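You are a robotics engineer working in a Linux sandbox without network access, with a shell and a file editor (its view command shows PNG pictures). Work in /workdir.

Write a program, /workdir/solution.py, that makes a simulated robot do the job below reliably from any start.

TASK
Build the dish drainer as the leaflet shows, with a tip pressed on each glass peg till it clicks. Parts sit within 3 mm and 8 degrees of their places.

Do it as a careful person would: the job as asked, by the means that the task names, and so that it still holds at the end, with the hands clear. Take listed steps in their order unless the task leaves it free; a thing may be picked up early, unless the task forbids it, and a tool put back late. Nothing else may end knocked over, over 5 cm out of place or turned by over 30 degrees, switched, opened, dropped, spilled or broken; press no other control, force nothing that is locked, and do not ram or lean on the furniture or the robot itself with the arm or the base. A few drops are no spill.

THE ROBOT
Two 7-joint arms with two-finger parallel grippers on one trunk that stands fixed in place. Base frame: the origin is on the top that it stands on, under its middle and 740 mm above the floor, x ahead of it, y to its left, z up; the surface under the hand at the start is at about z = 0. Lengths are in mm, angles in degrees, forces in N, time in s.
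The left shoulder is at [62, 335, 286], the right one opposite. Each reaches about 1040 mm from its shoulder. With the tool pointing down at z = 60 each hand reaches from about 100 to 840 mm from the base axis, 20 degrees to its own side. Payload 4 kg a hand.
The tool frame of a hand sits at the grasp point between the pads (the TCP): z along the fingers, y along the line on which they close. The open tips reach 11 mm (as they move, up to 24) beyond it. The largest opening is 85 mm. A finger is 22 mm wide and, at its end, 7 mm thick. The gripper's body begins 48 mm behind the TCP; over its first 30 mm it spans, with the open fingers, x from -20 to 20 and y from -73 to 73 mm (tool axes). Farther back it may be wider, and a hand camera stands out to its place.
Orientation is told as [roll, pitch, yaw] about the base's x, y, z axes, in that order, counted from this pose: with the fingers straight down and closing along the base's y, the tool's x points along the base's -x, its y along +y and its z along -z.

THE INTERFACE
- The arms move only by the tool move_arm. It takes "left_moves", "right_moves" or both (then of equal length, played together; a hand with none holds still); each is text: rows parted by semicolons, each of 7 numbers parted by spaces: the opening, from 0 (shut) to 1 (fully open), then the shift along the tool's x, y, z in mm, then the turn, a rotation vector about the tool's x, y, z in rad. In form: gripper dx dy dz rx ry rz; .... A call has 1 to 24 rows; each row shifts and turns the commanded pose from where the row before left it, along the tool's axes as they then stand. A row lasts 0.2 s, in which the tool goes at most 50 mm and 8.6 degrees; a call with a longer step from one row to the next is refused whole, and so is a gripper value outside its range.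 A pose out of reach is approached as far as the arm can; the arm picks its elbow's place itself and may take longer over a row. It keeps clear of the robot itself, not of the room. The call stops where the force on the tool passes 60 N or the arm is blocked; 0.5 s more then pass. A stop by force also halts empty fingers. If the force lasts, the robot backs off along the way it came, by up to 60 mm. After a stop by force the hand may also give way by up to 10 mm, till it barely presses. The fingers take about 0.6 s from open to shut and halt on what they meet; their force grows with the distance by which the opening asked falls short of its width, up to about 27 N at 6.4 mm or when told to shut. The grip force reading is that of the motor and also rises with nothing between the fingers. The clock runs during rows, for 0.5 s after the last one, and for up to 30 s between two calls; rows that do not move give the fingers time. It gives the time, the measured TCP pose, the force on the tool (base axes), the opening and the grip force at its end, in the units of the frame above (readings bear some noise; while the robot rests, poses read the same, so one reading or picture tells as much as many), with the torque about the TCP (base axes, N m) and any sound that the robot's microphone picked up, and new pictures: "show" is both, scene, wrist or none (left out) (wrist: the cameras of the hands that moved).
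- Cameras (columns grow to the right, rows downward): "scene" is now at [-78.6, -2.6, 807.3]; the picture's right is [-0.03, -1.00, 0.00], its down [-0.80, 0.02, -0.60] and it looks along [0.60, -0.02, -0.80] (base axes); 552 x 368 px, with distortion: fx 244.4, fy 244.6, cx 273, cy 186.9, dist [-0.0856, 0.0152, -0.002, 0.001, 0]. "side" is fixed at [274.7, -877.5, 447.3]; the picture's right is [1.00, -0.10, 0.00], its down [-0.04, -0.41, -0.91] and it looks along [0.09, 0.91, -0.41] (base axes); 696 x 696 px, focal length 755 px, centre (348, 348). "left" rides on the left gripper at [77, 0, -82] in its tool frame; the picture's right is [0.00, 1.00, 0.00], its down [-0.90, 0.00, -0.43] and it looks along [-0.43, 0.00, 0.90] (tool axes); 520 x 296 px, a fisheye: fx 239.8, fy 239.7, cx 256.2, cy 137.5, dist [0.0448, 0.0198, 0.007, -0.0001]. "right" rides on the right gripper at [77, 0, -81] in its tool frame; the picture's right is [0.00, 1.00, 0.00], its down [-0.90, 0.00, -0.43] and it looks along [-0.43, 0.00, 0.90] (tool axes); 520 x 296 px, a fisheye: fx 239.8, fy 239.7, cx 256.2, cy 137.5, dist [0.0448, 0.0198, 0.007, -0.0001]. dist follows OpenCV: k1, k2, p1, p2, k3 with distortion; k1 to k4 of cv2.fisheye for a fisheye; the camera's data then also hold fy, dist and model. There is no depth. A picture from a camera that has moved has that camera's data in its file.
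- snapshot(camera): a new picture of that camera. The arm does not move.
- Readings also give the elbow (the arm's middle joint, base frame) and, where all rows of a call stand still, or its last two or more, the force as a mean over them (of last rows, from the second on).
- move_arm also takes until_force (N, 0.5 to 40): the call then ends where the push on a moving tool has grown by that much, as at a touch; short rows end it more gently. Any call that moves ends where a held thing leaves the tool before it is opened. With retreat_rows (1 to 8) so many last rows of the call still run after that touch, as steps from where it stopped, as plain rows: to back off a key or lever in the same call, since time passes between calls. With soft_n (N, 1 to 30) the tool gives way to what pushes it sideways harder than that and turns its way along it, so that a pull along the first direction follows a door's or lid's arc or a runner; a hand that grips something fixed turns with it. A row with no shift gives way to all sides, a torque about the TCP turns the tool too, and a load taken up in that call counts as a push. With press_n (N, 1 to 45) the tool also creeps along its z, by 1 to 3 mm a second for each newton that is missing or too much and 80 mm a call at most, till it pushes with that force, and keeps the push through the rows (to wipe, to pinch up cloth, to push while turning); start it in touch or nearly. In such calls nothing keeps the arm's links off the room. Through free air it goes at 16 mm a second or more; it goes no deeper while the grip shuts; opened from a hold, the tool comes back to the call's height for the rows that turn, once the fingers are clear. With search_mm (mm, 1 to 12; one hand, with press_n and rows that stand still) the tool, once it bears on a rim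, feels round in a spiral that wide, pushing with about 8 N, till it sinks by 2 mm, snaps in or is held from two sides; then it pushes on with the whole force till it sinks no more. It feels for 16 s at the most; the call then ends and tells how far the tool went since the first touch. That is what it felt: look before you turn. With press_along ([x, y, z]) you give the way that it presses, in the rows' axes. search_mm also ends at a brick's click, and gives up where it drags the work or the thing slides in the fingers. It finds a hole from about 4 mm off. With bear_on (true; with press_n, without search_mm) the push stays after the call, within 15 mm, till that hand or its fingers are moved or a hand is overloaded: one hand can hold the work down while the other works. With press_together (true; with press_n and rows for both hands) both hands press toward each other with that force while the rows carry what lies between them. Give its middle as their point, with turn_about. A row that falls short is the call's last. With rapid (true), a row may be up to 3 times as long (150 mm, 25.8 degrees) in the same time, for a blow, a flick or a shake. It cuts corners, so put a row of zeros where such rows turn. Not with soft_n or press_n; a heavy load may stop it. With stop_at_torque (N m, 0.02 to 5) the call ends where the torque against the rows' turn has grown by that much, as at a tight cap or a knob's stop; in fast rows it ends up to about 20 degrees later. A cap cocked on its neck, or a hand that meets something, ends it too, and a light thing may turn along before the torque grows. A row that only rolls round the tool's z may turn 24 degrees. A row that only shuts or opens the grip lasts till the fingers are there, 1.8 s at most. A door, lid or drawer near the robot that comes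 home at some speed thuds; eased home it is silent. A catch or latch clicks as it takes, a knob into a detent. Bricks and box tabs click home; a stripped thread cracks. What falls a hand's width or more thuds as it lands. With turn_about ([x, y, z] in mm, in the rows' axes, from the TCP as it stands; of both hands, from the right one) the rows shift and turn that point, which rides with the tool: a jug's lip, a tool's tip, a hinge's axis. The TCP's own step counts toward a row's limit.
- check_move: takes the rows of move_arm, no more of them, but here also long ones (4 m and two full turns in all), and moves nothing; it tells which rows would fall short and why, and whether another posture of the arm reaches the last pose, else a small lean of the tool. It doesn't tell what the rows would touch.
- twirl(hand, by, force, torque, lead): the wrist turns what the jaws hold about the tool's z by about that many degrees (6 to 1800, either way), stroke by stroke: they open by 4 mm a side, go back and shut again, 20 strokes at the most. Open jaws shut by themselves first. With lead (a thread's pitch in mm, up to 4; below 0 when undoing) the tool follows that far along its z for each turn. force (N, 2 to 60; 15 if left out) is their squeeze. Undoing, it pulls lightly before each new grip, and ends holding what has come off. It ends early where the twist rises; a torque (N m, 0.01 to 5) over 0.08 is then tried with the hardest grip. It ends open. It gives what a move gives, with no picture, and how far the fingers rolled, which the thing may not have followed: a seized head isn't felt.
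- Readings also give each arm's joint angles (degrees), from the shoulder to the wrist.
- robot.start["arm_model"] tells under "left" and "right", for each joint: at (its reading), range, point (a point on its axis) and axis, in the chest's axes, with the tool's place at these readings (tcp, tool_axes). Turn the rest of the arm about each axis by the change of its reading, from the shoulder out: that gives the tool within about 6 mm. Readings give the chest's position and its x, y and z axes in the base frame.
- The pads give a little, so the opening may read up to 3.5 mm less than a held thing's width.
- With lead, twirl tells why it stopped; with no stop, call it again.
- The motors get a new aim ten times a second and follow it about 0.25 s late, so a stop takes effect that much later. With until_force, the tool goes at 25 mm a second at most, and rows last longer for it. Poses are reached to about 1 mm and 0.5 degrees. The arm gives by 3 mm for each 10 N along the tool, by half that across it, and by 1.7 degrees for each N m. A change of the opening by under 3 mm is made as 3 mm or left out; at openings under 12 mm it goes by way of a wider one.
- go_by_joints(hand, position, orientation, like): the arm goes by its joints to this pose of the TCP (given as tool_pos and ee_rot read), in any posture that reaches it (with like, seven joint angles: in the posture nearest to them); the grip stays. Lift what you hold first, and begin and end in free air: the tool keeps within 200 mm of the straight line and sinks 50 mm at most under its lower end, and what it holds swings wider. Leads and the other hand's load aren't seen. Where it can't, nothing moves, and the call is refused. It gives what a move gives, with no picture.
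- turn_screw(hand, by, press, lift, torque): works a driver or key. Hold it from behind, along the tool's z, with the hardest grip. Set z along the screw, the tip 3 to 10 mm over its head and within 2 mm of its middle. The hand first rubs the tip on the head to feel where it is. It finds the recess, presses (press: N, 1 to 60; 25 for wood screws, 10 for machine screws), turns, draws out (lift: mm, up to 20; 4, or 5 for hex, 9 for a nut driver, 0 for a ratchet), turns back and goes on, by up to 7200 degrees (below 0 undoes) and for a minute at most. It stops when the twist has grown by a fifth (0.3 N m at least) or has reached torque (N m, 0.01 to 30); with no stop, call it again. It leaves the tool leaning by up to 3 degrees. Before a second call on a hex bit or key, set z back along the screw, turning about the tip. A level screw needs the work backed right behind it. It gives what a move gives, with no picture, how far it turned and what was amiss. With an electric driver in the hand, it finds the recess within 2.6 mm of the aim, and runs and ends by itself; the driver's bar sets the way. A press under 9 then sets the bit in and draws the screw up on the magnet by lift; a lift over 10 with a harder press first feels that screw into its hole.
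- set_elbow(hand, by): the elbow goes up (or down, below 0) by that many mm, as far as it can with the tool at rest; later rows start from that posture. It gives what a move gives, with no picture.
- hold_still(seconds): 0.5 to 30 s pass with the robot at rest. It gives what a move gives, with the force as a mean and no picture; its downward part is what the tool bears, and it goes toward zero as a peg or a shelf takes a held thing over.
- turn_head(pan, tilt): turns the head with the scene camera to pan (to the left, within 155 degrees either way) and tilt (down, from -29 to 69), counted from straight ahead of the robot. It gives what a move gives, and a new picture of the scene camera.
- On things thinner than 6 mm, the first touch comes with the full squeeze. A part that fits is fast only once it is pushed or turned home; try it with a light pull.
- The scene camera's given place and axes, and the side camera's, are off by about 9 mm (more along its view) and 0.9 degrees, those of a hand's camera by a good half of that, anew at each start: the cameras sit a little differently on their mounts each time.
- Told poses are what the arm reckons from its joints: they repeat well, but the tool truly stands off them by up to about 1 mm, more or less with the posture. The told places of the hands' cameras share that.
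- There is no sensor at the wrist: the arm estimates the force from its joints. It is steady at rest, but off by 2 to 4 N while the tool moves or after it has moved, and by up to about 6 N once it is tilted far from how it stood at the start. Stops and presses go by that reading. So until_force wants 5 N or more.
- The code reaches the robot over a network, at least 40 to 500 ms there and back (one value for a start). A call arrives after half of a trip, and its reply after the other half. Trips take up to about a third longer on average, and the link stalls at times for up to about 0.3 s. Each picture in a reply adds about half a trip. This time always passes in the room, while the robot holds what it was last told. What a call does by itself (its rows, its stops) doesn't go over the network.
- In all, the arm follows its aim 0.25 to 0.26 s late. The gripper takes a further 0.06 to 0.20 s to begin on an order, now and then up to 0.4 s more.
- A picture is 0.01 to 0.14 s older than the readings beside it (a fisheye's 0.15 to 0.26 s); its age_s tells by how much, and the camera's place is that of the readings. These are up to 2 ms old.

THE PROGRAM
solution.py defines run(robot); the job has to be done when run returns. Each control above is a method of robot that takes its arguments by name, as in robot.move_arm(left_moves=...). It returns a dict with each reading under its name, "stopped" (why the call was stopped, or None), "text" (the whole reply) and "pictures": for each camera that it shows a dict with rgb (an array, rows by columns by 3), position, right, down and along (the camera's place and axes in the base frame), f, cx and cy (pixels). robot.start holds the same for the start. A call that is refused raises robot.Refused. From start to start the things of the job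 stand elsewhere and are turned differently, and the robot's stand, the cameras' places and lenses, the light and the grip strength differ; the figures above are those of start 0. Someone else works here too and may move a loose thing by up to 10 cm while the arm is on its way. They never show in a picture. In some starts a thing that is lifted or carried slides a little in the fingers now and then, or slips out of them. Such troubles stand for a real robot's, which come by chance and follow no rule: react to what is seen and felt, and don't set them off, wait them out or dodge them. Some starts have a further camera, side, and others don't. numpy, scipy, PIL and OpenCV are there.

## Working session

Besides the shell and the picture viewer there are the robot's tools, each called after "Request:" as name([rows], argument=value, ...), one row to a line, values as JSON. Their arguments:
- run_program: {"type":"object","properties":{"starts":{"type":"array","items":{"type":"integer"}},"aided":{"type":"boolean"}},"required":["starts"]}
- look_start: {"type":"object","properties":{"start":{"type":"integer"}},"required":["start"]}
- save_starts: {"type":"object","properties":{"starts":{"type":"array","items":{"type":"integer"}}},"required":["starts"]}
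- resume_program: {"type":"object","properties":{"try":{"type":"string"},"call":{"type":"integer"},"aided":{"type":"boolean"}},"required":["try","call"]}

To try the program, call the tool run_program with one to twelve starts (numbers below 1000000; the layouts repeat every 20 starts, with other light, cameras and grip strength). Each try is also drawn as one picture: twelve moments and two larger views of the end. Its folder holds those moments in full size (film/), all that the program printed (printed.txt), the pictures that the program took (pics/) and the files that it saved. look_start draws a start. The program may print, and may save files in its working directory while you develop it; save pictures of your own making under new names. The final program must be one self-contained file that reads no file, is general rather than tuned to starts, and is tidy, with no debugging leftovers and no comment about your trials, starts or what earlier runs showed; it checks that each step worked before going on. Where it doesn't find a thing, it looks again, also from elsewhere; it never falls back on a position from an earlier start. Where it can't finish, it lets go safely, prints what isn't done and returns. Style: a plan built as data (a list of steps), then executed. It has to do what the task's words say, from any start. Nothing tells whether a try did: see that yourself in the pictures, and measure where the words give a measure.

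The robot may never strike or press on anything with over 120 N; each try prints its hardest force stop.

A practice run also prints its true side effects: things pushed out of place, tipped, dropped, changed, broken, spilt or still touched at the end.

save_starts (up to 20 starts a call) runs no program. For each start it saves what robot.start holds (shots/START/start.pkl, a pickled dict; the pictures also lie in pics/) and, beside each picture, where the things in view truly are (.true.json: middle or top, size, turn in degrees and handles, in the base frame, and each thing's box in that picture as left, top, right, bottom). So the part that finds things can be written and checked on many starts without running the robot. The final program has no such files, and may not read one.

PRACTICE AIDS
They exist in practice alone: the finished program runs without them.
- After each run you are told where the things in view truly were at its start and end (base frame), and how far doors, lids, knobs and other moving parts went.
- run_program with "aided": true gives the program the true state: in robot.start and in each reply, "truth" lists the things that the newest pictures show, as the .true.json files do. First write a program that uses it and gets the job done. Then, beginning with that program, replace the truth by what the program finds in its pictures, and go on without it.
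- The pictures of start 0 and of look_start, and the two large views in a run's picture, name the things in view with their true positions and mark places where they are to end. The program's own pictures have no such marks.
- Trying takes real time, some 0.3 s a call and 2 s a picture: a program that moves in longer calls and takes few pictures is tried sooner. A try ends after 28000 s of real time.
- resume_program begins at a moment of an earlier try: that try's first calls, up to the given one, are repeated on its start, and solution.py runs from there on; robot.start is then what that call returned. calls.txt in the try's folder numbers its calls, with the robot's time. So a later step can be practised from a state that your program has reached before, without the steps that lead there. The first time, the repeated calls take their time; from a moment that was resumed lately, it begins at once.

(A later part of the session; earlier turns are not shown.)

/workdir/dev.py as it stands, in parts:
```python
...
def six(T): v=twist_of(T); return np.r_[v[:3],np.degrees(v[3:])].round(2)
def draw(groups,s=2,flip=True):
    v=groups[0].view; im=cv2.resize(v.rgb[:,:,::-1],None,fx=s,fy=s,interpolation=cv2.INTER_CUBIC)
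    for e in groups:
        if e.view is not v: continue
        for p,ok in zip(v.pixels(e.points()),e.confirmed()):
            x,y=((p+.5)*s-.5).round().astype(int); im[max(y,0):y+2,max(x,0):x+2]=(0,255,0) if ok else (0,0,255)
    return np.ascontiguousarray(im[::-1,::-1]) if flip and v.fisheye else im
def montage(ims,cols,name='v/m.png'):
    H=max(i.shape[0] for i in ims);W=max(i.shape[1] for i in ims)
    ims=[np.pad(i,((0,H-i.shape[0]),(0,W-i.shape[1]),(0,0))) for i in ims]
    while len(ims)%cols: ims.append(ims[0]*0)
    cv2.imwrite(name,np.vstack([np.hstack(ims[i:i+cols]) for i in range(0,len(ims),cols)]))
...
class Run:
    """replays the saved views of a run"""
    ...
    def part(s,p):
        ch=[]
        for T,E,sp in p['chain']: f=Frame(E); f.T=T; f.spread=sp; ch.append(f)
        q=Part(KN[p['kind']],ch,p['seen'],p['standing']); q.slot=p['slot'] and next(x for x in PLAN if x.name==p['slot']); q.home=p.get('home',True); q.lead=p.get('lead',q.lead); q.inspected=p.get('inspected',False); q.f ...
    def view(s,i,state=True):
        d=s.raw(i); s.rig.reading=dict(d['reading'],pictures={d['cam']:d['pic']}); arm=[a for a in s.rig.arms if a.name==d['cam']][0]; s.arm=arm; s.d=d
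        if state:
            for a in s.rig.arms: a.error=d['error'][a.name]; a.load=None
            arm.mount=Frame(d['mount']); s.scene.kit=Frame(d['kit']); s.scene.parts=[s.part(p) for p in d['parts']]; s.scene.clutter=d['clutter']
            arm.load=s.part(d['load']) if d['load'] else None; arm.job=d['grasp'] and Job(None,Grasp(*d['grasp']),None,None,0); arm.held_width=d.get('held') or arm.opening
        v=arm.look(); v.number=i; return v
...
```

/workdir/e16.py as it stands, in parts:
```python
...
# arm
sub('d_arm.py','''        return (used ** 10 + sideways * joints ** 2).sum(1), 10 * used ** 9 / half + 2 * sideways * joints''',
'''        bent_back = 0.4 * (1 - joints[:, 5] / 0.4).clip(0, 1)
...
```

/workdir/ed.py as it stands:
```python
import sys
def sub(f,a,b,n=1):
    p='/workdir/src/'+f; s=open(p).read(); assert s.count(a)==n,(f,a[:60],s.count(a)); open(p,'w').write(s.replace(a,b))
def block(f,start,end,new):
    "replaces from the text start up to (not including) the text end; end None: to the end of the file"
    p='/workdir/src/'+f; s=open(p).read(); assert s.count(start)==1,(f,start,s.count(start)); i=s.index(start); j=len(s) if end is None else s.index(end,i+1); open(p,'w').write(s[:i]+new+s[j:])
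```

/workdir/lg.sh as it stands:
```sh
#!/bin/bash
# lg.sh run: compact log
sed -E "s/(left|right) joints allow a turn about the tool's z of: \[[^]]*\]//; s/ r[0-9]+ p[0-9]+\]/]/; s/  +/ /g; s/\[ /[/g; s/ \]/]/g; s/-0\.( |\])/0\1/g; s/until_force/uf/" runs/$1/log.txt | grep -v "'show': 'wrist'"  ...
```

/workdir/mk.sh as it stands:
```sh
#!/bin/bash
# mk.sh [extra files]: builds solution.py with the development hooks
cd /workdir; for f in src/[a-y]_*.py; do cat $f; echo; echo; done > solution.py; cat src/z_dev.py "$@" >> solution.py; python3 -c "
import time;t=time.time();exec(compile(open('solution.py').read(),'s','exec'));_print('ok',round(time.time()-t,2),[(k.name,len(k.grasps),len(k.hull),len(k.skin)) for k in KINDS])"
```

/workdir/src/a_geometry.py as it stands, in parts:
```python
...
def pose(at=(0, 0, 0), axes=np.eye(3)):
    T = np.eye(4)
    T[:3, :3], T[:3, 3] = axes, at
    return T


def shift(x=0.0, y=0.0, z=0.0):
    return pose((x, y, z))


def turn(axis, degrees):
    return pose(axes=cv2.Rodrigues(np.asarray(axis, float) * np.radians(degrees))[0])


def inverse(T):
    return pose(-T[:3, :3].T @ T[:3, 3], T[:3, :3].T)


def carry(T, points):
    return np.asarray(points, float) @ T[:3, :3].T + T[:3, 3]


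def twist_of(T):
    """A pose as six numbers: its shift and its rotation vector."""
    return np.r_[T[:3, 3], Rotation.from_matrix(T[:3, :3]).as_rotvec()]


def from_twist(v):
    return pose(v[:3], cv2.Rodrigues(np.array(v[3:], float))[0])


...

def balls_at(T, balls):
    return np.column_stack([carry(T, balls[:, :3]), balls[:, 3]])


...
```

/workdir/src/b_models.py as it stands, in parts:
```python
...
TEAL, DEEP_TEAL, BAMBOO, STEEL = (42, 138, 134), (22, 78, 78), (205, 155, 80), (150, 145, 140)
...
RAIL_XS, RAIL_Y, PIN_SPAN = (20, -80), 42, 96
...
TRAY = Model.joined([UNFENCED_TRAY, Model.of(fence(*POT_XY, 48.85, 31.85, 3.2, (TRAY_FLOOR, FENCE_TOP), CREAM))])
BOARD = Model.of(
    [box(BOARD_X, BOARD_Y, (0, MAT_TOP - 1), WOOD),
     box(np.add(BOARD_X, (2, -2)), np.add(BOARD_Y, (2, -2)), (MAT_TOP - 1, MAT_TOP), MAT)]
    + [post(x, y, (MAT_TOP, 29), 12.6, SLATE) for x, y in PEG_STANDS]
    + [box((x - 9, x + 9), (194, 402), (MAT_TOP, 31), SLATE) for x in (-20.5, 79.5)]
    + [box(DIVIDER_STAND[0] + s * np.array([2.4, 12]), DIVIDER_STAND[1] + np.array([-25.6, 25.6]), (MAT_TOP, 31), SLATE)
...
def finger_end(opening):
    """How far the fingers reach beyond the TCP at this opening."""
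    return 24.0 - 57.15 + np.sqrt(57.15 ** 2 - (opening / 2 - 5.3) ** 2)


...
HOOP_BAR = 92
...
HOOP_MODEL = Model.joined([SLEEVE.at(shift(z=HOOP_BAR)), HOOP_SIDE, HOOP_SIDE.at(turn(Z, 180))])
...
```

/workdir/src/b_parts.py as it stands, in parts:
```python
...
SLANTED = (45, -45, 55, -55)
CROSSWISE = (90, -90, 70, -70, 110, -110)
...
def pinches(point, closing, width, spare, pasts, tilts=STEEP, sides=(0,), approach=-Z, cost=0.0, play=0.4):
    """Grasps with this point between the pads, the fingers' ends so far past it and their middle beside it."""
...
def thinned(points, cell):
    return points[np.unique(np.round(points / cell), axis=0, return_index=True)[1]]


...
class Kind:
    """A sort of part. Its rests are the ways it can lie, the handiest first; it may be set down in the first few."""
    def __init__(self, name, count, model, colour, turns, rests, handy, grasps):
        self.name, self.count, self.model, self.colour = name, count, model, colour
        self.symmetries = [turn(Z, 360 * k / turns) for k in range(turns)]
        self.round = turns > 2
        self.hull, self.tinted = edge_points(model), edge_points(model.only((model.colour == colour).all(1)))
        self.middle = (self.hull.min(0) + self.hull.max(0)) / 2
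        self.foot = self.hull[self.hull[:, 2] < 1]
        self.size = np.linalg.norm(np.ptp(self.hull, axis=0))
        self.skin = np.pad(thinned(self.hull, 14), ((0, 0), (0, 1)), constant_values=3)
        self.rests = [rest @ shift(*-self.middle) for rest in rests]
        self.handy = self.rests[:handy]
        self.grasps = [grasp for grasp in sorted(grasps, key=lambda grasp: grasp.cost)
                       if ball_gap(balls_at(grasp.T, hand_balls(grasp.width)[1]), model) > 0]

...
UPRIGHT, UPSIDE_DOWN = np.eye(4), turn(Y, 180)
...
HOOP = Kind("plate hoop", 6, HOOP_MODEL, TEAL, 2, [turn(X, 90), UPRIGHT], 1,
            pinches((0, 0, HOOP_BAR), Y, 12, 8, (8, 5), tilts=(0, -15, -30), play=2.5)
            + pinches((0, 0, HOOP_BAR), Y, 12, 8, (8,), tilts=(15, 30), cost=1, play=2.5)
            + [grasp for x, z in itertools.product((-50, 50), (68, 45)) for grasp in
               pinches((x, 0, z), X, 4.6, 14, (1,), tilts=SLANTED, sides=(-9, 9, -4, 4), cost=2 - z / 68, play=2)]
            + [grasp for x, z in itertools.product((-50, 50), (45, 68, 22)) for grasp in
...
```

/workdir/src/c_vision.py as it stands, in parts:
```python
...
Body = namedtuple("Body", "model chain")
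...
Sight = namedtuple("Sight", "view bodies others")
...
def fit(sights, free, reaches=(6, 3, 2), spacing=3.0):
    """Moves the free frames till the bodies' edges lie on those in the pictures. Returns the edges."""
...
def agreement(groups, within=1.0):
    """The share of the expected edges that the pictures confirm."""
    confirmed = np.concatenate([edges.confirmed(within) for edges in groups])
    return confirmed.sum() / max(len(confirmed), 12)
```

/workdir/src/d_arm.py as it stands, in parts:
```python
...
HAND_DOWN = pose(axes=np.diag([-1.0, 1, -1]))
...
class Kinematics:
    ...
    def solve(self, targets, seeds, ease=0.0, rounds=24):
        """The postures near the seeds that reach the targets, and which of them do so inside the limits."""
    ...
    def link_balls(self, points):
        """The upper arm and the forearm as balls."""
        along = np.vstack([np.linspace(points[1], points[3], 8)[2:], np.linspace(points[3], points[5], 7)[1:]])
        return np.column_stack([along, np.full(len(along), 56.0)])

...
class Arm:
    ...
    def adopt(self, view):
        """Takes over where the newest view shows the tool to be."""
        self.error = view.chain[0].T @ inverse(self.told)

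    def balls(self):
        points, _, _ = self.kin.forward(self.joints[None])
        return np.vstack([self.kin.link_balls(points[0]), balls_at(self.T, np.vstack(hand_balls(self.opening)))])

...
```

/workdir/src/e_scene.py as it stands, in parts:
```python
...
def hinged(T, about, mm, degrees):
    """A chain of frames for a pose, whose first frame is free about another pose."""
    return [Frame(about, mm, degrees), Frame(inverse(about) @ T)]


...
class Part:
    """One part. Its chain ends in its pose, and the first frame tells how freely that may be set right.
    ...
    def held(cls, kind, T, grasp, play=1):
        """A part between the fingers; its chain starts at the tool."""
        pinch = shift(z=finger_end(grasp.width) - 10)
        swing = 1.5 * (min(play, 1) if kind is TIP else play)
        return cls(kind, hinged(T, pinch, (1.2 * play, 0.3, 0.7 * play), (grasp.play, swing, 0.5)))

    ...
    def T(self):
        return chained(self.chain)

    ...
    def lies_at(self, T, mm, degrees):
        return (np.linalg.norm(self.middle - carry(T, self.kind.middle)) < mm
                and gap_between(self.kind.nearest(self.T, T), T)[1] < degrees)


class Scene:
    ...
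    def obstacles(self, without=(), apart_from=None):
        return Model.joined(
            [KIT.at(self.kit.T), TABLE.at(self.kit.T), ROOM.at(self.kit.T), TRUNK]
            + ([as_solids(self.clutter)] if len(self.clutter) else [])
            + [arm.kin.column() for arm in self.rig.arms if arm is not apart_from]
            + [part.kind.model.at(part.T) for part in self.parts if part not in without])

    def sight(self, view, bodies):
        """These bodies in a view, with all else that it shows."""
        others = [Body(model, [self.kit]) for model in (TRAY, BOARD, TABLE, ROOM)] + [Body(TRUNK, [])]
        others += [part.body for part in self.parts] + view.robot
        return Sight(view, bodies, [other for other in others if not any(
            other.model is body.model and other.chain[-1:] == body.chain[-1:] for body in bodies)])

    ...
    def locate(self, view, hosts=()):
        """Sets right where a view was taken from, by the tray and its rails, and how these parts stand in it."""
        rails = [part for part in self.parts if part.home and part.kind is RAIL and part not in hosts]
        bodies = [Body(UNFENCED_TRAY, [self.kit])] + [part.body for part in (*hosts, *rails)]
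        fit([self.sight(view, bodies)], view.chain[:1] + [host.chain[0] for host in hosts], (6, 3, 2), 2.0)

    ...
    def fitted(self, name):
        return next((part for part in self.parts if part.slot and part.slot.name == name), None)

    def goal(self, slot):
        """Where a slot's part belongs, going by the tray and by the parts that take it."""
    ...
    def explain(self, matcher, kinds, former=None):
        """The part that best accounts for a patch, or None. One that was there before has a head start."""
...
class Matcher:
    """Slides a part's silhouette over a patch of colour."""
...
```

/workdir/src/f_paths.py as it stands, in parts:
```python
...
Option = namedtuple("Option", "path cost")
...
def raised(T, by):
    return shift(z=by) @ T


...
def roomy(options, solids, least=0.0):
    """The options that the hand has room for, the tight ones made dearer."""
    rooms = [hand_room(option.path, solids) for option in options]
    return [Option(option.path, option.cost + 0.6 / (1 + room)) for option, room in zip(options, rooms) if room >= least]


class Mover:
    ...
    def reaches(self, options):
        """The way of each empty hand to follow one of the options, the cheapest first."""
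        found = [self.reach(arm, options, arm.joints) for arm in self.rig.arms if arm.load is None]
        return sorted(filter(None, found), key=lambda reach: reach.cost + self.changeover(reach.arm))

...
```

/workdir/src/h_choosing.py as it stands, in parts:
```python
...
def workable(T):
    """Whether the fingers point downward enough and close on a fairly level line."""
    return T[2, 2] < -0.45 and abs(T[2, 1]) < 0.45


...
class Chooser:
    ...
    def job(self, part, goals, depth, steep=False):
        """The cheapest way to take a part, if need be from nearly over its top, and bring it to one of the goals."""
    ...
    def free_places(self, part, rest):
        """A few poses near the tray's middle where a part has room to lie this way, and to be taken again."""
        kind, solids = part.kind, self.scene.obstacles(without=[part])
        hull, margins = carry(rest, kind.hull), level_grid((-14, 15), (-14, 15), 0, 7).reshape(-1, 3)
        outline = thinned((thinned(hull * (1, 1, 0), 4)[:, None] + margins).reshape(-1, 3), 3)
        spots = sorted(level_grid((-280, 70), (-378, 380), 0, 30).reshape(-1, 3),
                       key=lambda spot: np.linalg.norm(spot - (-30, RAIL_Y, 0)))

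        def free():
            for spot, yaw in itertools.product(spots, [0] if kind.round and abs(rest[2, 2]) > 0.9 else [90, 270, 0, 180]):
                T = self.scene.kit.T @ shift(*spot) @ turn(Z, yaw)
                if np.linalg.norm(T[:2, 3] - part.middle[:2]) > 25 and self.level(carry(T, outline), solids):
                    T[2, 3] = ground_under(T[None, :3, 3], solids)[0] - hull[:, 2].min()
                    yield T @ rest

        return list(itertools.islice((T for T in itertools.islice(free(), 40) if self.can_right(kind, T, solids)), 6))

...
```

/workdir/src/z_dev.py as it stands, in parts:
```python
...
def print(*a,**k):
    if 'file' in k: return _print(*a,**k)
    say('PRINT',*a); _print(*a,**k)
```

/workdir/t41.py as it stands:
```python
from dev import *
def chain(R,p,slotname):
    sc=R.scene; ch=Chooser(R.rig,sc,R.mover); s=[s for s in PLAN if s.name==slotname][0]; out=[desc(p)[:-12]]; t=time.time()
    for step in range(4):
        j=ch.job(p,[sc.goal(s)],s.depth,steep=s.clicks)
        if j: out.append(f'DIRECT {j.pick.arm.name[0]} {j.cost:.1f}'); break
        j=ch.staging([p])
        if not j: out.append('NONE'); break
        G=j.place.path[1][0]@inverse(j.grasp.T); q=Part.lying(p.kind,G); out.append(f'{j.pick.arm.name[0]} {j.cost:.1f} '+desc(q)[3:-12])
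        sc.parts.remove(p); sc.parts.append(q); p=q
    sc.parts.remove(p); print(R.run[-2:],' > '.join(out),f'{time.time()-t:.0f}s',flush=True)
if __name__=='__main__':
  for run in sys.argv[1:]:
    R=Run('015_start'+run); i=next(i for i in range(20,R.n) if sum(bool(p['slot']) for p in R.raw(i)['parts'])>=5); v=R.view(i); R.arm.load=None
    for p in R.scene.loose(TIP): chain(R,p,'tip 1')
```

```bash
cd /workdir && ./lg.sh 017_start43 170 | awk -F'[[s]' '$2>=1446 && $2<=1540' | grep -v " mv " | cut -c1-170; echo; ./lg.sh 017_start43 150 | awk -F'[[s]' '$2>=1075 && $2<=1135' | cut -c1-150
```

```text
[1446s c641] misfit hoop 4 [126] [-1.3 0.9] 0.89
[1446s c641] ===== hoop 5
[1448s c642] job 0.2s hoop[376.6, 275.8, 26.6] tilt74 yaw35 d201 L0.25 None
[1448s c642] job 0.0s hoop[376.6, 275.8, 26.6] tilt74 yaw35 d201 L0.25 None
[1448s c642] job 0.1s hoop[415.7, 641.9, 59.4] tilt0 yaw-0 d0 L1.00 left g0 cost0.67 pick tilt0 cam-0 place tilt0 cam0
[1454s c644] view 127 (0.1s)
[1454s c644] truth hoop[368, 280, 40]t90
[1462s c648] taken w 11.5 load [0.4 0. -0.2 0. -0.2 0.]
[1462s c648] DROP hoop 5 [417. 643. 50.]
[1467s c652] PRINT hoop 5: dropped
[1475s c656] view 128 (0.9s) +hoop[415.8, 631.9, 57.9] tilt21 yaw-0 d0 L1.00;
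[1475s c656] search done; missing []
[1477s c657] job 0.1s hoop[376.6, 275.8, 26.6] tilt74 yaw35 d201 L0.25 None
[1477s c657] job 0.0s hoop[376.6, 275.8, 26.6] tilt74 yaw35 d201 L0.25 None
[1477s c657] job 0.2s hoop[415.8, 631.9, 57.9] tilt21 yaw-0 d0 L1.00 left g0 cost1.87 pick tilt21 cam-0 place tilt0 cam0
[1486s c661] view 129 (0.2s)
[1486s c661] PRINT hoop 5: things are not as they were last seen round the plate hoop
[1487s c662] job 0.2s hoop[376.6, 275.8, 26.6] tilt74 yaw35 d201 L0.25 None
[1487s c662] job 0.0s hoop[376.6, 275.8, 26.6] tilt74 yaw35 d201 L0.25 None
[1487s c662] job 0.3s hoop[413.2, 622.8, 57.0] tilt20 yaw-0 d0 L1.00 left g0 cost1.62 pick tilt20 cam0 place tilt0 cam0
[1491s c664] view 130 (0.1s)
[1499s c668] taken w 11.5 load [-0.2 0. 0 0. 0.1 0.]
[1506s c672] align 131 load [0.7 0.3 -1. 0.7 -3.1 0.1] tool [-0.2 -0.2 0.3] ok 0.56 TRUE[5.4 -16.3 -7.7]
[1510s c674] align 132 load [0.7 4.7 -1.4 17.8 2.2 0.2] tool [0.3 0.2 0.] ok 0.80 TRUE[1.7 -3.6 -4.]
[1519s c678] align 133 load [0.3 -0.1 -0.6 -0.3 -0.2 -0.1] tool [0.2 0.1 0] ok 0.84 TRUE[1.5 -3. -3.3]
[1522s c680] align 134 load [0.2 0.3 -0.5 1.3 0.4 0.1] tool [-1. 0.2 0.1] ok 0.81 TRUE[0.8 -2. -2.7]
[1525s c682] align 135 load [0.2 0.1 0 0.4 -0.2 0.] tool [0.2 -0.3 -0.2] ok 0.83 TRUE[0.4 -1.6 -2.4]
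[1530s c684] gauge [0.9 0.4 -2.2]
[1532s c686] align 136 load [-0.4 -0.2 1.4 0.7 -0.4 0.1] tool [0. 0 0.] ok 0.80 TRUE[0.2 -1.1 -2.2]
[1539s c690] align 137 load [0.3 0.1 0.2 0.5 -0.2 -0.1] tool [0. 0 0.3] ok 0.82 TRUE[-0.2 -0.8 -2.]

[1085s c461] taken w 4.8 load [0. -0.2 0.1 0.2 0. 0.]
[1086s c462] mv 3 {} foot [36.1 184.1 101. 74.8 -1.4 -1.] F [5.3 -0.9 -1.5] w 4.8
[1095s c464] mv 6 {} foot [0.4 0. 35.3 -0.1 -0.2 0.] F [-0.6 -0.9 -0.2] w 4.8
[1096s c465] align 87 load [-0.4 0.2 1.4 1.1 0.4 1.3] tool [-0.1 0.3 0] ok 0.71 TRUE[0.8 1.1 -1.9]
[1098s c466] mv 3 {'uf': 7} foot [0.2 -0.4 29.9 -0.2 0. -0.2] F [-0.4 -1.5 -1.1] w 4.8
[1099s c467] align 88 load [-0.4 -0.2 0.8 0.4 0.2 0.1] tool [0.1 0.1 0] ok 0.79 TRUE[0.5 1.9 -2.5]
[1102s c468] mv 3 {'uf': 7} foot [0.4 0.6 25. 0.2 -0.2 0.1] F [0.9 0.4 -1.] w 4.8
[1105s c469] mv 10 {'uf': 7} foot [0.4 0. 18.2 0 0 0.2] F [1.6 -1.2 0.9] w 5.1 stopped in row 10 (left hand): F
[1106s c470] mv 17 {'uf': 9} foot [0.7 0 18.2 0.1 -0.1 0.2] F [3.2 -0.7 1.8] w 4.8 stopped in row 4 (left hand): F
[1107s c471] align 89 load [0.3 -0.1 0.1 0.1 -0.9 1.2] tool [0.3 0.2 -0.2] ok 0.76 TRUE[0.5 1.2 -2.6]
[1110s c472] mv 17 {'uf': 12} foot [1.4 -0.3 19.3 0.6 -1.1 -0.5] F [3.5 -0.5 2.3] w 5.1 stopped in row 5 (left hand): F
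[1111s c473] align 90 load [0.8 0. -0.1 0 -0.9 0.1] tool [-0.1 -0.2 -0.1] ok 0.73 TRUE[0.3 1.8 -2.6]
[1113s c474] mv 2 {} foot [1.3 0.5 26.4 1.4 -0.9 -0.5] F [1.8 0. -2.4] w 4.8
[1114s c475] align 91 load [-0.2 -0.2 0. -0.4 0.3 -0.5] tool [0.5 0.2 -0.2] ok 0.77 TRUE[0.4 1.2 -3.]
[1116s c476] mv 4 {'uf': 7} foot [-3.3 0.6 25.2 0.1 0. -0.1] F [3.7 0.2 -1.5] w 4.8
[1119s c477] mv 13 {'uf': 7} foot [-3.6 0.2 18.7 0. -0.3 -0.2] F [2.9 0.5 1.8] w 5.1 stopped in row 10 (left hand): F
[1119s c477] gauge [2.2 0.9 -2.6]
[1120s c478] mv 2 {} foot [-4.6 1.5 26.8 0.1 0.1 -0.2] F [3.7 -0.1 -0.7] w 4.8
[1121s c479] align 92 load [-1.7 -0.8 1.4 -0.8 -0.6 -0.3] tool [-0.1 0.3 0.6] ok 0.76 TRUE[0.8 1.5 -2.5]
[1123s c480] mv 4 {'uf': 7} foot [0.4 0.5 24.8 0.1 -0.1 0.] F [3. 1. 2.3] w 4.8
[1126s c481] mv 9 {'uf': 7} foot [0.4 -0.5 19.5 0. -0.2 0] F [4.1 1.6 3.8] w 4.8 stopped in row 9 (left hand): F
[1127s c482] mv 17 {'uf': 9} foot [0.4 -0.5 19.4 0.1 -0.2 0.1] F [3.7 1.2 2.6] w 4.8 stopped in row 4 (left hand): F
[1129s c483] align 93 load [0.6 -0.2 -0.4 -0.5 -0.8 0.7] tool [-0.1 0 -0.2] ok 0.73 TRUE[0.5 0.6 -1.4]
[1131s c484] mv 18 {'uf': 12} foot [0.6 -0.7 19.7 0.3 -0.2 -0.6] F [4.8 1.4 2.2] w 4.8 stopped in row 5 (left hand): F
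[1132s c485] align 94 load [0.5 -0.2 0.2 -0.3 -0.8 0.9] tool [0.1 0.2 -0.3] ok 0.70 TRUE[0.1 0.6 -1.8]
[1134s c486] mv 2 {} foot [1.1 0.4 26.1 1.6 -0.7 -0.8] F [3.7 0.9 0.5] w 4.8
[1135s c487] align 95 load [0. -0.2 -0.2 -0.6 -0.3 -0.5] tool [0.2 -0.1 0.1] ok 0.65 TRUE[0.7 1.3 -2.1]
```

```bash
cd /workdir && ./lg.sh 017_start40 150 | awk -F'[[s]' '$2>=785 && $2<=846' | cut -c1-140; echo; ./lg.sh 017_start43 150 | awk -F'[[s]' '$2>=1265 && $2<=1300' | cut -c1-140;  echo; ./lg.sh 017_start43 150 | awk -F'[[s]' '$2>=1136 && $2<=1210' | grep "'uf': 7" | grep stopped | cut -c1-120
```

```text
[786s c347] view 61 (4.0s)
[798s c351] taken w 5.0 load [0. 0.5 0.6 0.2 0. 0.]
[800s c352] mv 6 {} foot [15.9 128.8 236.6 91. -17. 15.6] F [0.5 -0.6 -1.3] w 5.0
[825s c355] mv 13 {'uf': 20} foot [1.2 1. 216.2 0.1 -0.2 0.] F [0.2 1.2 -0.1] w 5.0
[827s c356] mv 6 {} foot [0.6 -0.9 35.4 -0.5 -0.1 0.2] F [-0.4 1.1 -1.2] w 5.0
[828s c357] align 62 load [-0.1 0.4 -0.5 0.6 1.8 0.4] tool [0. 0.4 -0.6] ok 0.66 TRUE[1.3 -1.5 0.1]
[830s c358] mv 4 {'uf': 7} foot [0. 0 29.1 -0.1 0. 0.] F [0.1 1.3 0.1] w 5.0
[831s c359] align 63 load [0.2 0 -0.3 0.5 0.4 0.3] tool [0.4 -0.2 0.] ok 0.65 TRUE[0.6 -0.3 0.1]
[834s c360] mv 4 {'uf': 7} foot [-0.1 0.1 25.4 0.1 0.2 -0.1] F [-1.1 0.8 -1.1] w 5.0
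[837s c361] mv 10 {'uf': 7} foot [-0.1 -0.3 16.3 0.1 0.2 -0.1] F [-1.1 1.5 0.2] w 5.0
[841s c362] mv 15 {'uf': 9} foot [-0.6 -1.5 -0.8 0 0.2 -0.1] F [-0.4 1.1 0.2] w 5.0 stopped in row 15 (left hand): F
[842s c363] mv 1 {} foot [-0.5 -1.3 -0.8 0 0.2 -0.1] F [-0.2 0.9 0.4] w 5.0
[846s c366] misfit hoop 2 [64] [-0.2 2.5] 0.81
[846s c366] ===== hoop 3

[1273s c555] taken w 4.8 load [0. 0.3 -0.2 0.4 0. 0.]
[1274s c556] mv 4 {} foot [36.2 186.4 149. 74.7 -0.2 0.4] F [2.1 -0.3 -0.7] w 4.8
[1282s c558] mv 4 {} foot [0.1 -0.6 36.1 0.2 -0.1 0] F [0.6 -0.3 -0.8] w 4.8
[1283s c559] align 112 load [0.2 -0.3 -0.6 0.1 -1. 0.1] tool [0.1 0. 0.2] ok 0.88 TRUE[0.2 -0.7 -0.3]
[1286s c560] mv 4 {'uf': 7} foot [1. 0.8 28.6 0.3 -0.1 0] F [0.8 -0.3 0.4] w 4.8
[1287s c561] align 113 load [-0.3 0.1 0.2 -0.1 0.2 -0.1] tool [-0.3 -0.1 0] ok 0.82 TRUE[0.4 -0.3 -0.2]
[1289s c562] mv 4 {'uf': 7} foot [-0.5 -0.8 24.4 -0.1 0.3 0.1] F [1.3 -0.9 1.] w 4.8
[1292s c563] mv 9 {'uf': 7} foot [0.4 -0.8 15.6 -0.1 0.3 0.1] F [1.9 0.3 1.3] w 4.8
[1295s c564] mv 15 {'uf': 9} foot [0.1 -1.2 0.6 -0.3 0.2 0.1] F [2.5 -0.2 1.3] w 4.8 stopped in row 15 (left hand): F
[1296s c565] mv 1 {} foot [0.1 -1.2 0.6 -0.3 0.2 0.1] F [2.3 -0.1 1.2] w 4.8
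[1300s c568] misfit hoop 2 [114] [0.6 1.4] 0.87
[1300s c568] ===== hoop 3

[1140s c489] mv 10 {'uf': 7} foot [0.4 0.6 20.4 -0.3 -0.4 -0.2] F [1.8 -0.5 1.8] w 5.1 stopped in row 9 (left hand): F
[1146s c493] mv 10 {'uf': 7} foot [0.3 -1.4 19.1 0 0. -0.2] F [3.4 0.8 2.9] w 5.1 stopped in row 10 (left hand): F
[1160s c501] mv 9 {'uf': 7} foot [0.2 0.3 19.4 0 -0.2 0] F [1.8 -0.1 2.7] w 5.1 stopped in row 9 (left hand): F
[1173s c509] mv 10 {'uf': 7} foot [0.9 -0.2 20.4 -0.2 -0.4 0.1] F [0.1 1.1 1.5] w 5.1 stopped in row 9 (left hand): F
[1180s c513] mv 10 {'uf': 7} foot [0 2.3 20.2 0. -0.4 0.4] F [1.3 -2.4 2.4] w 5.1 stopped in row 9 (left hand): F
[1187s c517] mv 9 {'uf': 7} foot [0.7 -2.1 20.2 0.1 -0.2 0.4] F [4.8 -1.1 1.] w 5.1 stopped in row 8 (left hand): F
[1194s c521] mv 9 {'uf': 7} foot [-2.5 -0.5 19.8 -0.4 -0.5 0.2] F [1. -0.2 -0.8] w 5.1 stopped in row 9 (left hand): F
[1208s c529] mv 10 {'uf': 7} foot [3.2 0.2 20.1 -0.1 -0.5 -0.2] F [3. -0.4 0.2] w 5.1 stopped in row 9 (left hand): F
```

```bash
cd /workdir && export OMP_NUM_THREADS=1 OPENBLAS_NUM_THREADS=1 && cat > t45.py <<'E'
from dev import *
ims=[]
for run,i in (('017_start43',89),('017_start43',113)):
    R=Run(run); v=R.view(i); a=R.arm; sc=R.scene
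    sc.locate(v,[sc.fitted('rail 1'),sc.fitted('rail 2')]); a.adopt(v)
    for mm,deg in (((1.2,.3,.7),(2,1.5,.5)),((1.2,.3,.7),(3,3,3)),((5,5,5),(5,5,5))):
        ld=Part(HOOP,hinged(inverse(a.job.grasp.T),shift(z=finger_end(4.6)-10),mm,deg))
        v.robot[-1]=Body(HOOP.model,v.chain[:1]+ld.chain)
        e=fit([sc.sight(v,v.robot[-1:])],ld.chain[:1],(8,5,3,2,2),2.0)
        m=carry(a.T@ld.T,HOOP.middle); tr=[np.array(t['centre'])-m for t in R.rig.reading.get('truth') or [] if t['name']==HOOP.name]; tr=[d for d in tr if np.linalg.norm(d)<25]
        print(i,six(inverse(ld.chain[0].expected)@ld.chain[0].T),round(agreement(e,1.2),2),round(agreement(e,.5),2),[(d@a.T[:3,:3]).round(1) for d in tr], a.job.grasp.T[:3,3].round())
        if deg[0]==2: ims.append(draw(e,2))
montage(ims,1)
E
python3 t45.py
```

```text
89 [-0.76 -0.5   1.94  1.53 -0.03  2.64] 0.76 0.54 [array([ 0.6,  1.2, -2.6])] [ 50. -21.  78.]
89 [-0.92 -0.56  2.15  1.68  0.05  2.8 ] 0.76 0.55 [array([ 0.5,  1.3, -2.7])] [ 50. -21.  78.]
89 [-1.54 -1.02  3.32  2.16  0.25  3.12] 0.78 0.56 [array([ 0.8,  2. , -3.5])] [ 50. -21.  78.]
113 [-0.3  -0.19 -0.39  0.07 -0.4   0.04] 0.82 0.63 [array([ 0.4, -0.3, -0.1])] [-50.  19.  81.]
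113 [-0.19 -0.2  -0.39  0.05 -0.52  0.04] 0.82 0.63 [array([ 0.4, -0.3, -0.1])] [-50.  19.  81.]
113 [ 0.94 -1.85  2.18 -2.03 -2.2  -0.08] 0.78 0.49 [array([-0.2,  0.6, -1.1])] [-50.  19.  81.]
```

View /workdir/v/m.png

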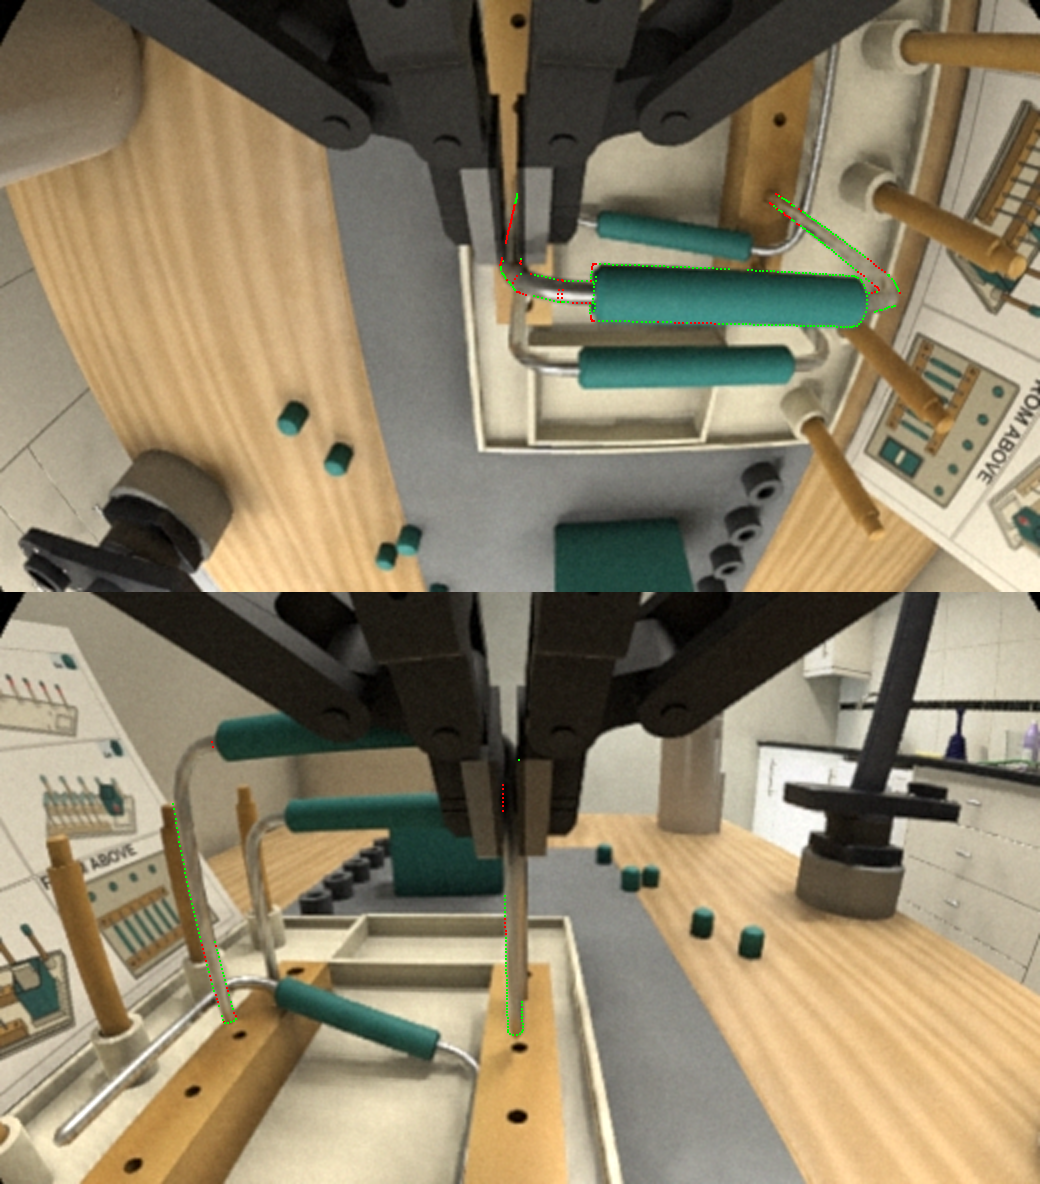

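```bash
cd /workdir && export OMP_NUM_THREADS=1 OPENBLAS_NUM_THREADS=1 && cat > e1.py <<'E'
from ed import *
block('b_parts.py','HOOP = Kind(','POT = Kind(','''# A hoop that lies flat is taken by a leg, best with the camera on the side of its feet (tilts below zero).
HOOP = Kind("plate hoop", 6, HOOP_MODEL, TEAL, 2, [turn(X, 90), UPRIGHT], 1,
            pinches((0, 0, HOOP_BAR), Y, 12, 8, (8, 5), tilts=(0, -15, -30), play=2.5)
            + pinches((0, 0, HOOP_BAR), Y, 12, 8, (8,), tilts=(15, 30), cost=1, play=2.5)
            + [grasp for x, z, tilt in itertools.product((-50, 50), (68, 45), SLANTED) for grasp in
               pinches((x, 0, z), X, 4.6, 14, (1,), (tilt,), (-9, 9, -4, 4), cost=2 - z / 68 + 1.5 * (tilt > 0), play=2)]
            + [grasp for x, z in itertools.product((-50, 50), (45, 68, 22)) for grasp in
               pinches((x, 0, z), X, 4.6, 14, (1,), CROSSWISE, cost=1.5, play=2)]
            + [grasp for lean in (20, -20, 45, -45, 70, -70, 90, -90, 110, -110) for grasp in
               pinches((0, 0, HOOP_BAR), carry(turn(X, lean), Y), 12, 10, (4,), (0, 20, -20),
                       approach=carry(turn(X, lean), -Z), cost=1, play=2.5)])
''')
E
PYTHONPATH=. python3 e1.py; python3 - <<'E'
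from dev import *
for run,i in (('017_start43',89),('017_start43',113),('017_start40',63)):
    R=Run(run); v=R.view(i); print(R.arm.job.grasp.T[2,0].round(2))
print([(round(g.cost,2),g.T[2,0].round(2)) for g in HOOP.grasps if g.width<5][:40:4])
E
cat exp/drop.py; ./mk.sh
```

```text
0.82
-0.71
0.82
[(1.98, np.float64(-0.71)), (2.08, np.float64(-0.71)), (2.18, np.float64(-0.82)), (2.28, np.float64(-0.82)), (2.32, np.float64(-0.71)), (2.42, np.float64(-0.71)), (2.52, np.float64(-0.82)), (2.62, np.float64(-0.82)), (2.7, np.float64(1.0)), (2.7, np.float64(0.94))]

# ---- drop test
_rng=np.random.default_rng(_START); _dropped=set(); _LOG['limit']=3600
_KEEP=globals().get('_KEEP',('peg','rail','hoop','pot','divider'))
_und=Builder.undone
Builder.undone=lambda s:[x for x in _und(s) if x.name.split()[0] in _KEEP]
@_wrap(Builder,'carry_out')
def _(old,s,slot): _LOG['step']=slot; return old(s,slot)
@_wrap(Handler,'take')
def _(old,s,job):
    old(s,job); slot=_LOG['step']; a=job.pick.arm
    if slot.name in _dropped or slot.kind is RAIL or not (job.part.standing or slot.kind in (POT,TIP)): return
    _dropped.add(slot.name)
    if _rng.random()<0.45:
        up=raised(a.aim,55); to=(job.place.path[1][0]-up)[:3,3]*(1,1,0)
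        a.glide(up,shift(*to*_rng.uniform(0.1,0.8))@up)
    say('DROP',slot.name,(a.T@a.load.T)[:3,3].round())
    a.grip(a.opening+8); a.play(np.zeros((6,6))); a.glide(raised(a.aim,25)); a.grip(0)
    raise Slipped('dropped')
@_wrap(Scene,'update')
def _(old,s,view,*a,**k):
    r=old(s,view,*a,**k)
    tr=[f"{t['name'].split()[-1]}{[int(x) for x in t['centre']]}t{t['tilt']}" for t in s.rig.reading.get('truth') or [] if t['name'] in ('glass peg','plate hoop','pot divider','cutlery pot') and t['tilt']>8]
    if tr!=_LOG.get('tr') and tr: say('    truth',*tr)
    _LOG['tr']=tr or _LOG.get('tr'); return r
ok 0.95 [('glass peg', 25, 120, 8), ('peg tip', 78, 68, 10), ('bamboo rail', 135, 304, 88), ('plate hoop', 138, 360, 40), ('cutlery pot', 42, 1404, 70), ('pot divider', 76, 156, 23)]
```

```bash
cd /workdir && awk 'length>120 {print FILENAME":"FNR": "length}' src/[a-y]_*.py | wc -l; awk 'length>120 {print FILENAME":"FNR": "$0}' src/[a-y]_*.py; python3 -m pyflakes --version 2>&1 | head -1
```

```text
17
src/b_parts.py:79:                pinches((x, 0, z), X, 4.6, 14, (1,), (tilt,), (-9, 9, -4, 4), cost=2 - z / 68 + 1.5 * (tilt > 0), play=2)]
src/e_scene.py:60:         scores = cv2.matchTemplate(cv2.remap(seen, cells[..., 1], cells[..., 0], cv2.INTER_LINEAR), pattern, cv2.TM_CCORR)
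src/e_scene.py:89:         return cls(slot.kind, hinged(T, T, (aside, aside, play), np.multiply(degrees, max(play / 2, 1))), standing=True, slot=slot)
src/e_scene.py:260:         self.parts.append(patch is not None and self.explain(Matcher(ground, evidence, patch), [part.kind], part) or part)
src/e_scene.py:323:         rivals = [rating for part, rating in ratings.items() if not (part.kind is best.kind and part.lies_at(best.T, 5, 25))]
src/e_scene.py:361:             self.clutter = np.pad(thinned(np.vstack([self.clutter[:, :3], spots]), 25), ((0, 0), (0, 1)), constant_values=20)
src/e_scene.py:433:         count, labels = cv2.connectedComponents(cv2.dilate(solid, np.ones((3, 3))) | cv2.dilate(solid, np.ones((15, 15))) & self.rim)
src/e_scene.py:469:         light += np.linalg.solve(terms.T @ terms + len(terms) * np.diag([0.03] * 4 + [0.01]), terms.T @ (seen - terms @ light))
src/e_scene.py:484:         stride = max(1, int(np.ptp(tinted, axis=0).min() * self.view.focal[0] / np.linalg.norm(spot - self.view.T[:3, 3]) / 7))
src/f_paths.py:38:     return [Option(option.path, option.cost + 0.6 / (1 + room)) for option, room in zip(options, rooms) if room >= least]
src/g_looking.py:53:         sights = [Sight(view, [Body(TRAY, [kit]), view.robot[0]], [Body(BOARD, [kit])] + view.robot[1:]) for view in views]
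src/h_choosing.py:67:             for spot, yaw in itertools.product(spots, [0] if kind.round and abs(rest[2, 2]) > 0.9 else [90, 270, 0, 180]):
src/h_choosing.py:83:         grasps = [grasp for grasp in kind.grasps if any(workable(righted @ symmetry @ grasp.T) for symmetry in kind.symmetries)]
src/i_handling.py:91:         if part is None or self.scene.lost_near is not None and np.linalg.norm(self.scene.lost_near - part.middle) < 150:
src/i_handling.py:105:         arm.load = Part.held(kind, from_twist(twist_of(inverse(arm.T) @ T) * (1, 0, 1, 0, 1, 0)) @ inverse(grasp.T), grasp)
src/i_handling.py:201:         poses = [pose(carry(self.scene.goal(part.slot), top), (turn(Z, yaw) @ HAND_DOWN)[:3, :3]) for yaw in range(0, 360, 30)]
src/i_handling.py:202:         options = roomy([Option([(raised(T, 35), 0), (T, 0)], 0) for T in poses], self.scene.obstacles(without=[part]), -1)
python3.13: No module named pyflakes
```

```bash
cd /workdir && export OMP_NUM_THREADS=1 OPENBLAS_NUM_THREADS=1 && cat > e1.py <<'E'
from ed import *
sub('b_parts.py','''            + [grasp for x, z, tilt in itertools.product((-50, 50), (68, 45), SLANTED) for grasp in
               pinches((x, 0, z), X, 4.6, 14, (1,), (tilt,), (-9, 9, -4, 4), cost=2 - z / 68 + 1.5 * (tilt > 0), play=2)]
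''','''            + [grasp for x, z, tilt in itertools.product((-50, 50), (68, 45), SLANTED) for grasp in
               pinches((x, 0, z), X, 4.6, 14, (1,), (tilt,), (-9, 9, -4, 4),
                       cost=2 - z / 68 + 1.5 * (tilt > 0), play=2)]
''')
sub('e_scene.py','''        scores = cv2.matchTemplate(cv2.remap(seen, cells[..., 1], cells[..., 0], cv2.INTER_LINEAR), pattern, cv2.TM_CCORR)
''','''        turned = cv2.remap(seen, cells[..., 1], cells[..., 0], cv2.INTER_LINEAR)
        scores = cv2.matchTemplate(turned, pattern, cv2.TM_CCORR)
''')
sub('e_scene.py','''        return cls(slot.kind, hinged(T, T, (aside, aside, play), np.multiply(degrees, max(play / 2, 1))), standing=True, slot=slot)
''','''        chain = hinged(T, T, (aside, aside, play), np.multiply(degrees, max(play / 2, 1)))
        return cls(slot.kind, chain, standing=True, slot=slot)
''')
sub('e_scene.py','''        self.parts.append(patch is not None and self.explain(Matcher(ground, evidence, patch), [part.kind], part) or part)
''','''        best = None if patch is None else self.explain(Matcher(ground, evidence, patch), [part.kind], part)
        self.parts.append(best or part)
''')
sub('e_scene.py','''        rivals = [rating for part, rating in ratings.items() if not (part.kind is best.kind and part.lies_at(best.T, 5, 25))]
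''','''        rivals = [rating for part, rating in ratings.items()
                  if not (part.kind is best.kind and part.lies_at(best.T, 5, 25))]
''')
sub('e_scene.py','''            self.clutter = np.pad(thinned(np.vstack([self.clutter[:, :3], spots]), 25), ((0, 0), (0, 1)), constant_values=20)
''','''            self.clutter = balls_round(thinned(np.vstack([self.clutter[:, :3], spots]), 25), 20)
''')
sub('b_parts.py','np.pad(thinned(self.hull, 14), ((0, 0), (0, 1)), constant_values=3)','balls_round(thinned(self.hull, 14), 3)')
sub('a_geometry.py','''def balls_at(T, balls):
    return np.column_stack([carry(T, balls[:, :3]), balls[:, 3]])
''','''def balls_round(points, radius):
    return np.column_stack([points, np.ones(len(points)) * radius])


def balls_at(T, balls):
    return balls_round(carry(T, balls[:, :3]), balls[:, 3])
''')
sub('d_arm.py','return np.column_stack([along, np.full(len(along), 56.0)])','return balls_round(along, 56)')
sub('e_scene.py','''        count, labels = cv2.connectedComponents(cv2.dilate(solid, np.ones((3, 3))) | cv2.dilate(solid, np.ones((15, 15))) & self.rim)
''','''        bridged = cv2.dilate(solid, np.ones((3, 3))) | cv2.dilate(solid, np.ones((15, 15))) & self.rim
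        count, labels = cv2.connectedComponents(bridged)
''')
sub('e_scene.py','''        light += np.linalg.solve(terms.T @ terms + len(terms) * np.diag([0.03] * 4 + [0.01]), terms.T @ (seen - terms @ light))
''','''        damping = len(terms) * np.diag([0.03] * 4 + [0.01])
        light += np.linalg.solve(terms.T @ terms + damping, terms.T @ (seen - terms @ light))
''')
sub('e_scene.py','''        stride = max(1, int(np.ptp(tinted, axis=0).min() * self.view.focal[0] / np.linalg.norm(spot - self.view.T[:3, 3]) / 7))
''','''        per_mm = self.view.focal[0] / np.linalg.norm(spot - self.view.T[:3, 3])
        stride = max(1, int(np.ptp(tinted, axis=0).min() * per_mm / 7))
''')
sub('f_paths.py','''    return [Option(option.path, option.cost + 0.6 / (1 + room)) for option, room in zip(options, rooms) if room >= least]
''','''    return [Option(path, cost + 0.6 / (1 + room)) for (path, cost), room in zip(options, rooms) if room >= least]
''')
sub('g_looking.py','''        sights = [Sight(view, [Body(TRAY, [kit]), view.robot[0]], [Body(BOARD, [kit])] + view.robot[1:]) for view in views]
''','''        tray, board = Body(TRAY, [kit]), Body(BOARD, [kit])
        sights = [Sight(view, [tray, view.robot[0]], [board] + view.robot[1:]) for view in views]
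''')
sub('h_choosing.py','''        def free():
            for spot, yaw in itertools.product(spots, [0] if kind.round and abs(rest[2, 2]) > 0.9 else [90, 270, 0, 180]):
''','''        yaws = [0] if kind.round and abs(rest[2, 2]) > 0.9 else [90, 270, 0, 180]

        def free():
            for spot, yaw in itertools.product(spots, yaws):
''')
sub('h_choosing.py','''                       key=lambda spot: np.linalg.norm(spot - (-30, RAIL_Y, 0)))

        yaws''','''                       key=lambda spot: np.linalg.norm(spot - (-30, RAIL_Y, 0)))
        yaws''')
sub('h_choosing.py','''        grasps = [grasp for grasp in kind.grasps if any(workable(righted @ symmetry @ grasp.T) for symmetry in kind.symmetries)]
''','''        grasps = [grasp for grasp in kind.grasps
                  if any(workable(righted @ symmetry @ grasp.T) for symmetry in kind.symmetries)]
''')
sub('i_handling.py','''        if part is None or self.scene.lost_near is not None and np.linalg.norm(self.scene.lost_near - part.middle) < 150:
''','''        lost = self.scene.lost_near
        if part is None or lost is not None and np.linalg.norm(lost - part.middle) < 150:
''')
sub('i_handling.py','''        arm.load = Part.held(kind, from_twist(twist_of(inverse(arm.T) @ T) * (1, 0, 1, 0, 1, 0)) @ inverse(grasp.T), grasp)
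''','''        along_pads = from_twist(twist_of(inverse(arm.T) @ T) * (1, 0, 1, 0, 1, 0))
        arm.load = Part.held(kind, along_pads @ inverse(grasp.T), grasp)
''')
sub('i_handling.py','''        poses = [pose(carry(self.scene.goal(part.slot), top), (turn(Z, yaw) @ HAND_DOWN)[:3, :3]) for yaw in range(0, 360, 30)]
        options = roomy([Option([(raised(T, 35), 0), (T, 0)], 0) for T in poses], self.scene.obstacles(without=[part]), -1)
        reach = next(iter(self.mover.reaches(options)), None)
''','''        poses = [shift(*carry(self.scene.goal(part.slot), top)) @ turn(Z, yaw) @ HAND_DOWN for yaw in range(0, 360, 30)]
        options = [Option([(raised(T, 35), 0), (T, 0)], 0) for T in poses]
        reach = next(iter(self.mover.reaches(roomy(options, self.scene.obstacles(without=[part]), -1))), None)
''')
E
PYTHONPATH=. python3 e1.py; awk 'length>120 {print FILENAME":"FNR": "$0}' src/[a-y]_*.py; ./mk.sh; python3 t41.py 45 46 56 2>&1 | cut -c1-200
```

```text
ok 1.09 [('glass peg', 25, 120, 8), ('peg tip', 78, 68, 10), ('bamboo rail', 135, 304, 88), ('plate hoop', 138, 360, 40), ('cutlery pot', 42, 1404, 70), ('pot divider', 76, 156, 23)]
45 tip[140.0, -25.5, 10.4] tilt0 yaw- > DIRECT r 1.1 0s
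45 tip[200.3, -323.4, 10.5] tilt0 yaw-0 > DIRECT l 2.2 1s
45 tip[155.0, -376.1, 10.7] tilt0 yaw- > DIRECT l 2.1 1s
45 tip[198.0, -413.1, 10.6] tilt0 yaw- > DIRECT r 3.4 2s
45 tip[197.7, -94.5, 8.6] tilt90 yaw-18 > l 3.2 [345.3, 2.5, 28.8] tilt90 yaw-18 > r 2.9 [345.2, -27.5, 30.5] tilt0 yaw-6 > DIRECT r 0.7 8s
46 tip[234.7, 96.5, 21.3] tilt0 yaw- > DIRECT r 0.8 0s
46 tip[191.4, -22.4, 8.7] tilt90 yaw-17 > r 2.1 [345.8, 102.4, 29.6] tilt90 yaw-18 > DIRECT r 3.6 2s
46 tip[153.0, -165.7, 10.5] tilt0 yaw > DIRECT l 1.3 0s
46 tip[185.6, -94.5, 10.4] tilt0 yaw- > DIRECT l 1.3 0s
46 tip[200.2, -261.1, 10.5] tilt0 yaw > DIRECT l 2.2 1s
56 tip[235.7, -101.9, 22.3] tilt0 yaw- > DIRECT l 1.2 0s
56 tip[178.9, -151.4, 11.4] tilt180 yaw > r 2.9 [376.6, 101.1, 29.9] tilt90 yaw-9 > l 4.0 [316.6, 100.9, 31.5] tilt0 yaw3 > DIRECT r 0.7 3s
56 tip[140.9, -201.5, 11.6] tilt0 yaw- > DIRECT l 1.4 0s
56 tip[158.1, -321.1, 12.1] tilt0 yaw- > DIRECT l 2.0 1s
56 tip[154.8, -284.3, 12.0] tilt0 yaw- > DIRECT l 1.9 1s
```

```bash
cd /workdir && cp -r src bak/src_i && ./mk.sh
```

```text
ok 1.04 [('glass peg', 25, 120, 8), ('peg tip', 78, 68, 10), ('bamboo rail', 135, 304, 88), ('plate hoop', 138, 360, 40), ('cutlery pot', 42, 1404, 70), ('pot divider', 76, 156, 23)]
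```

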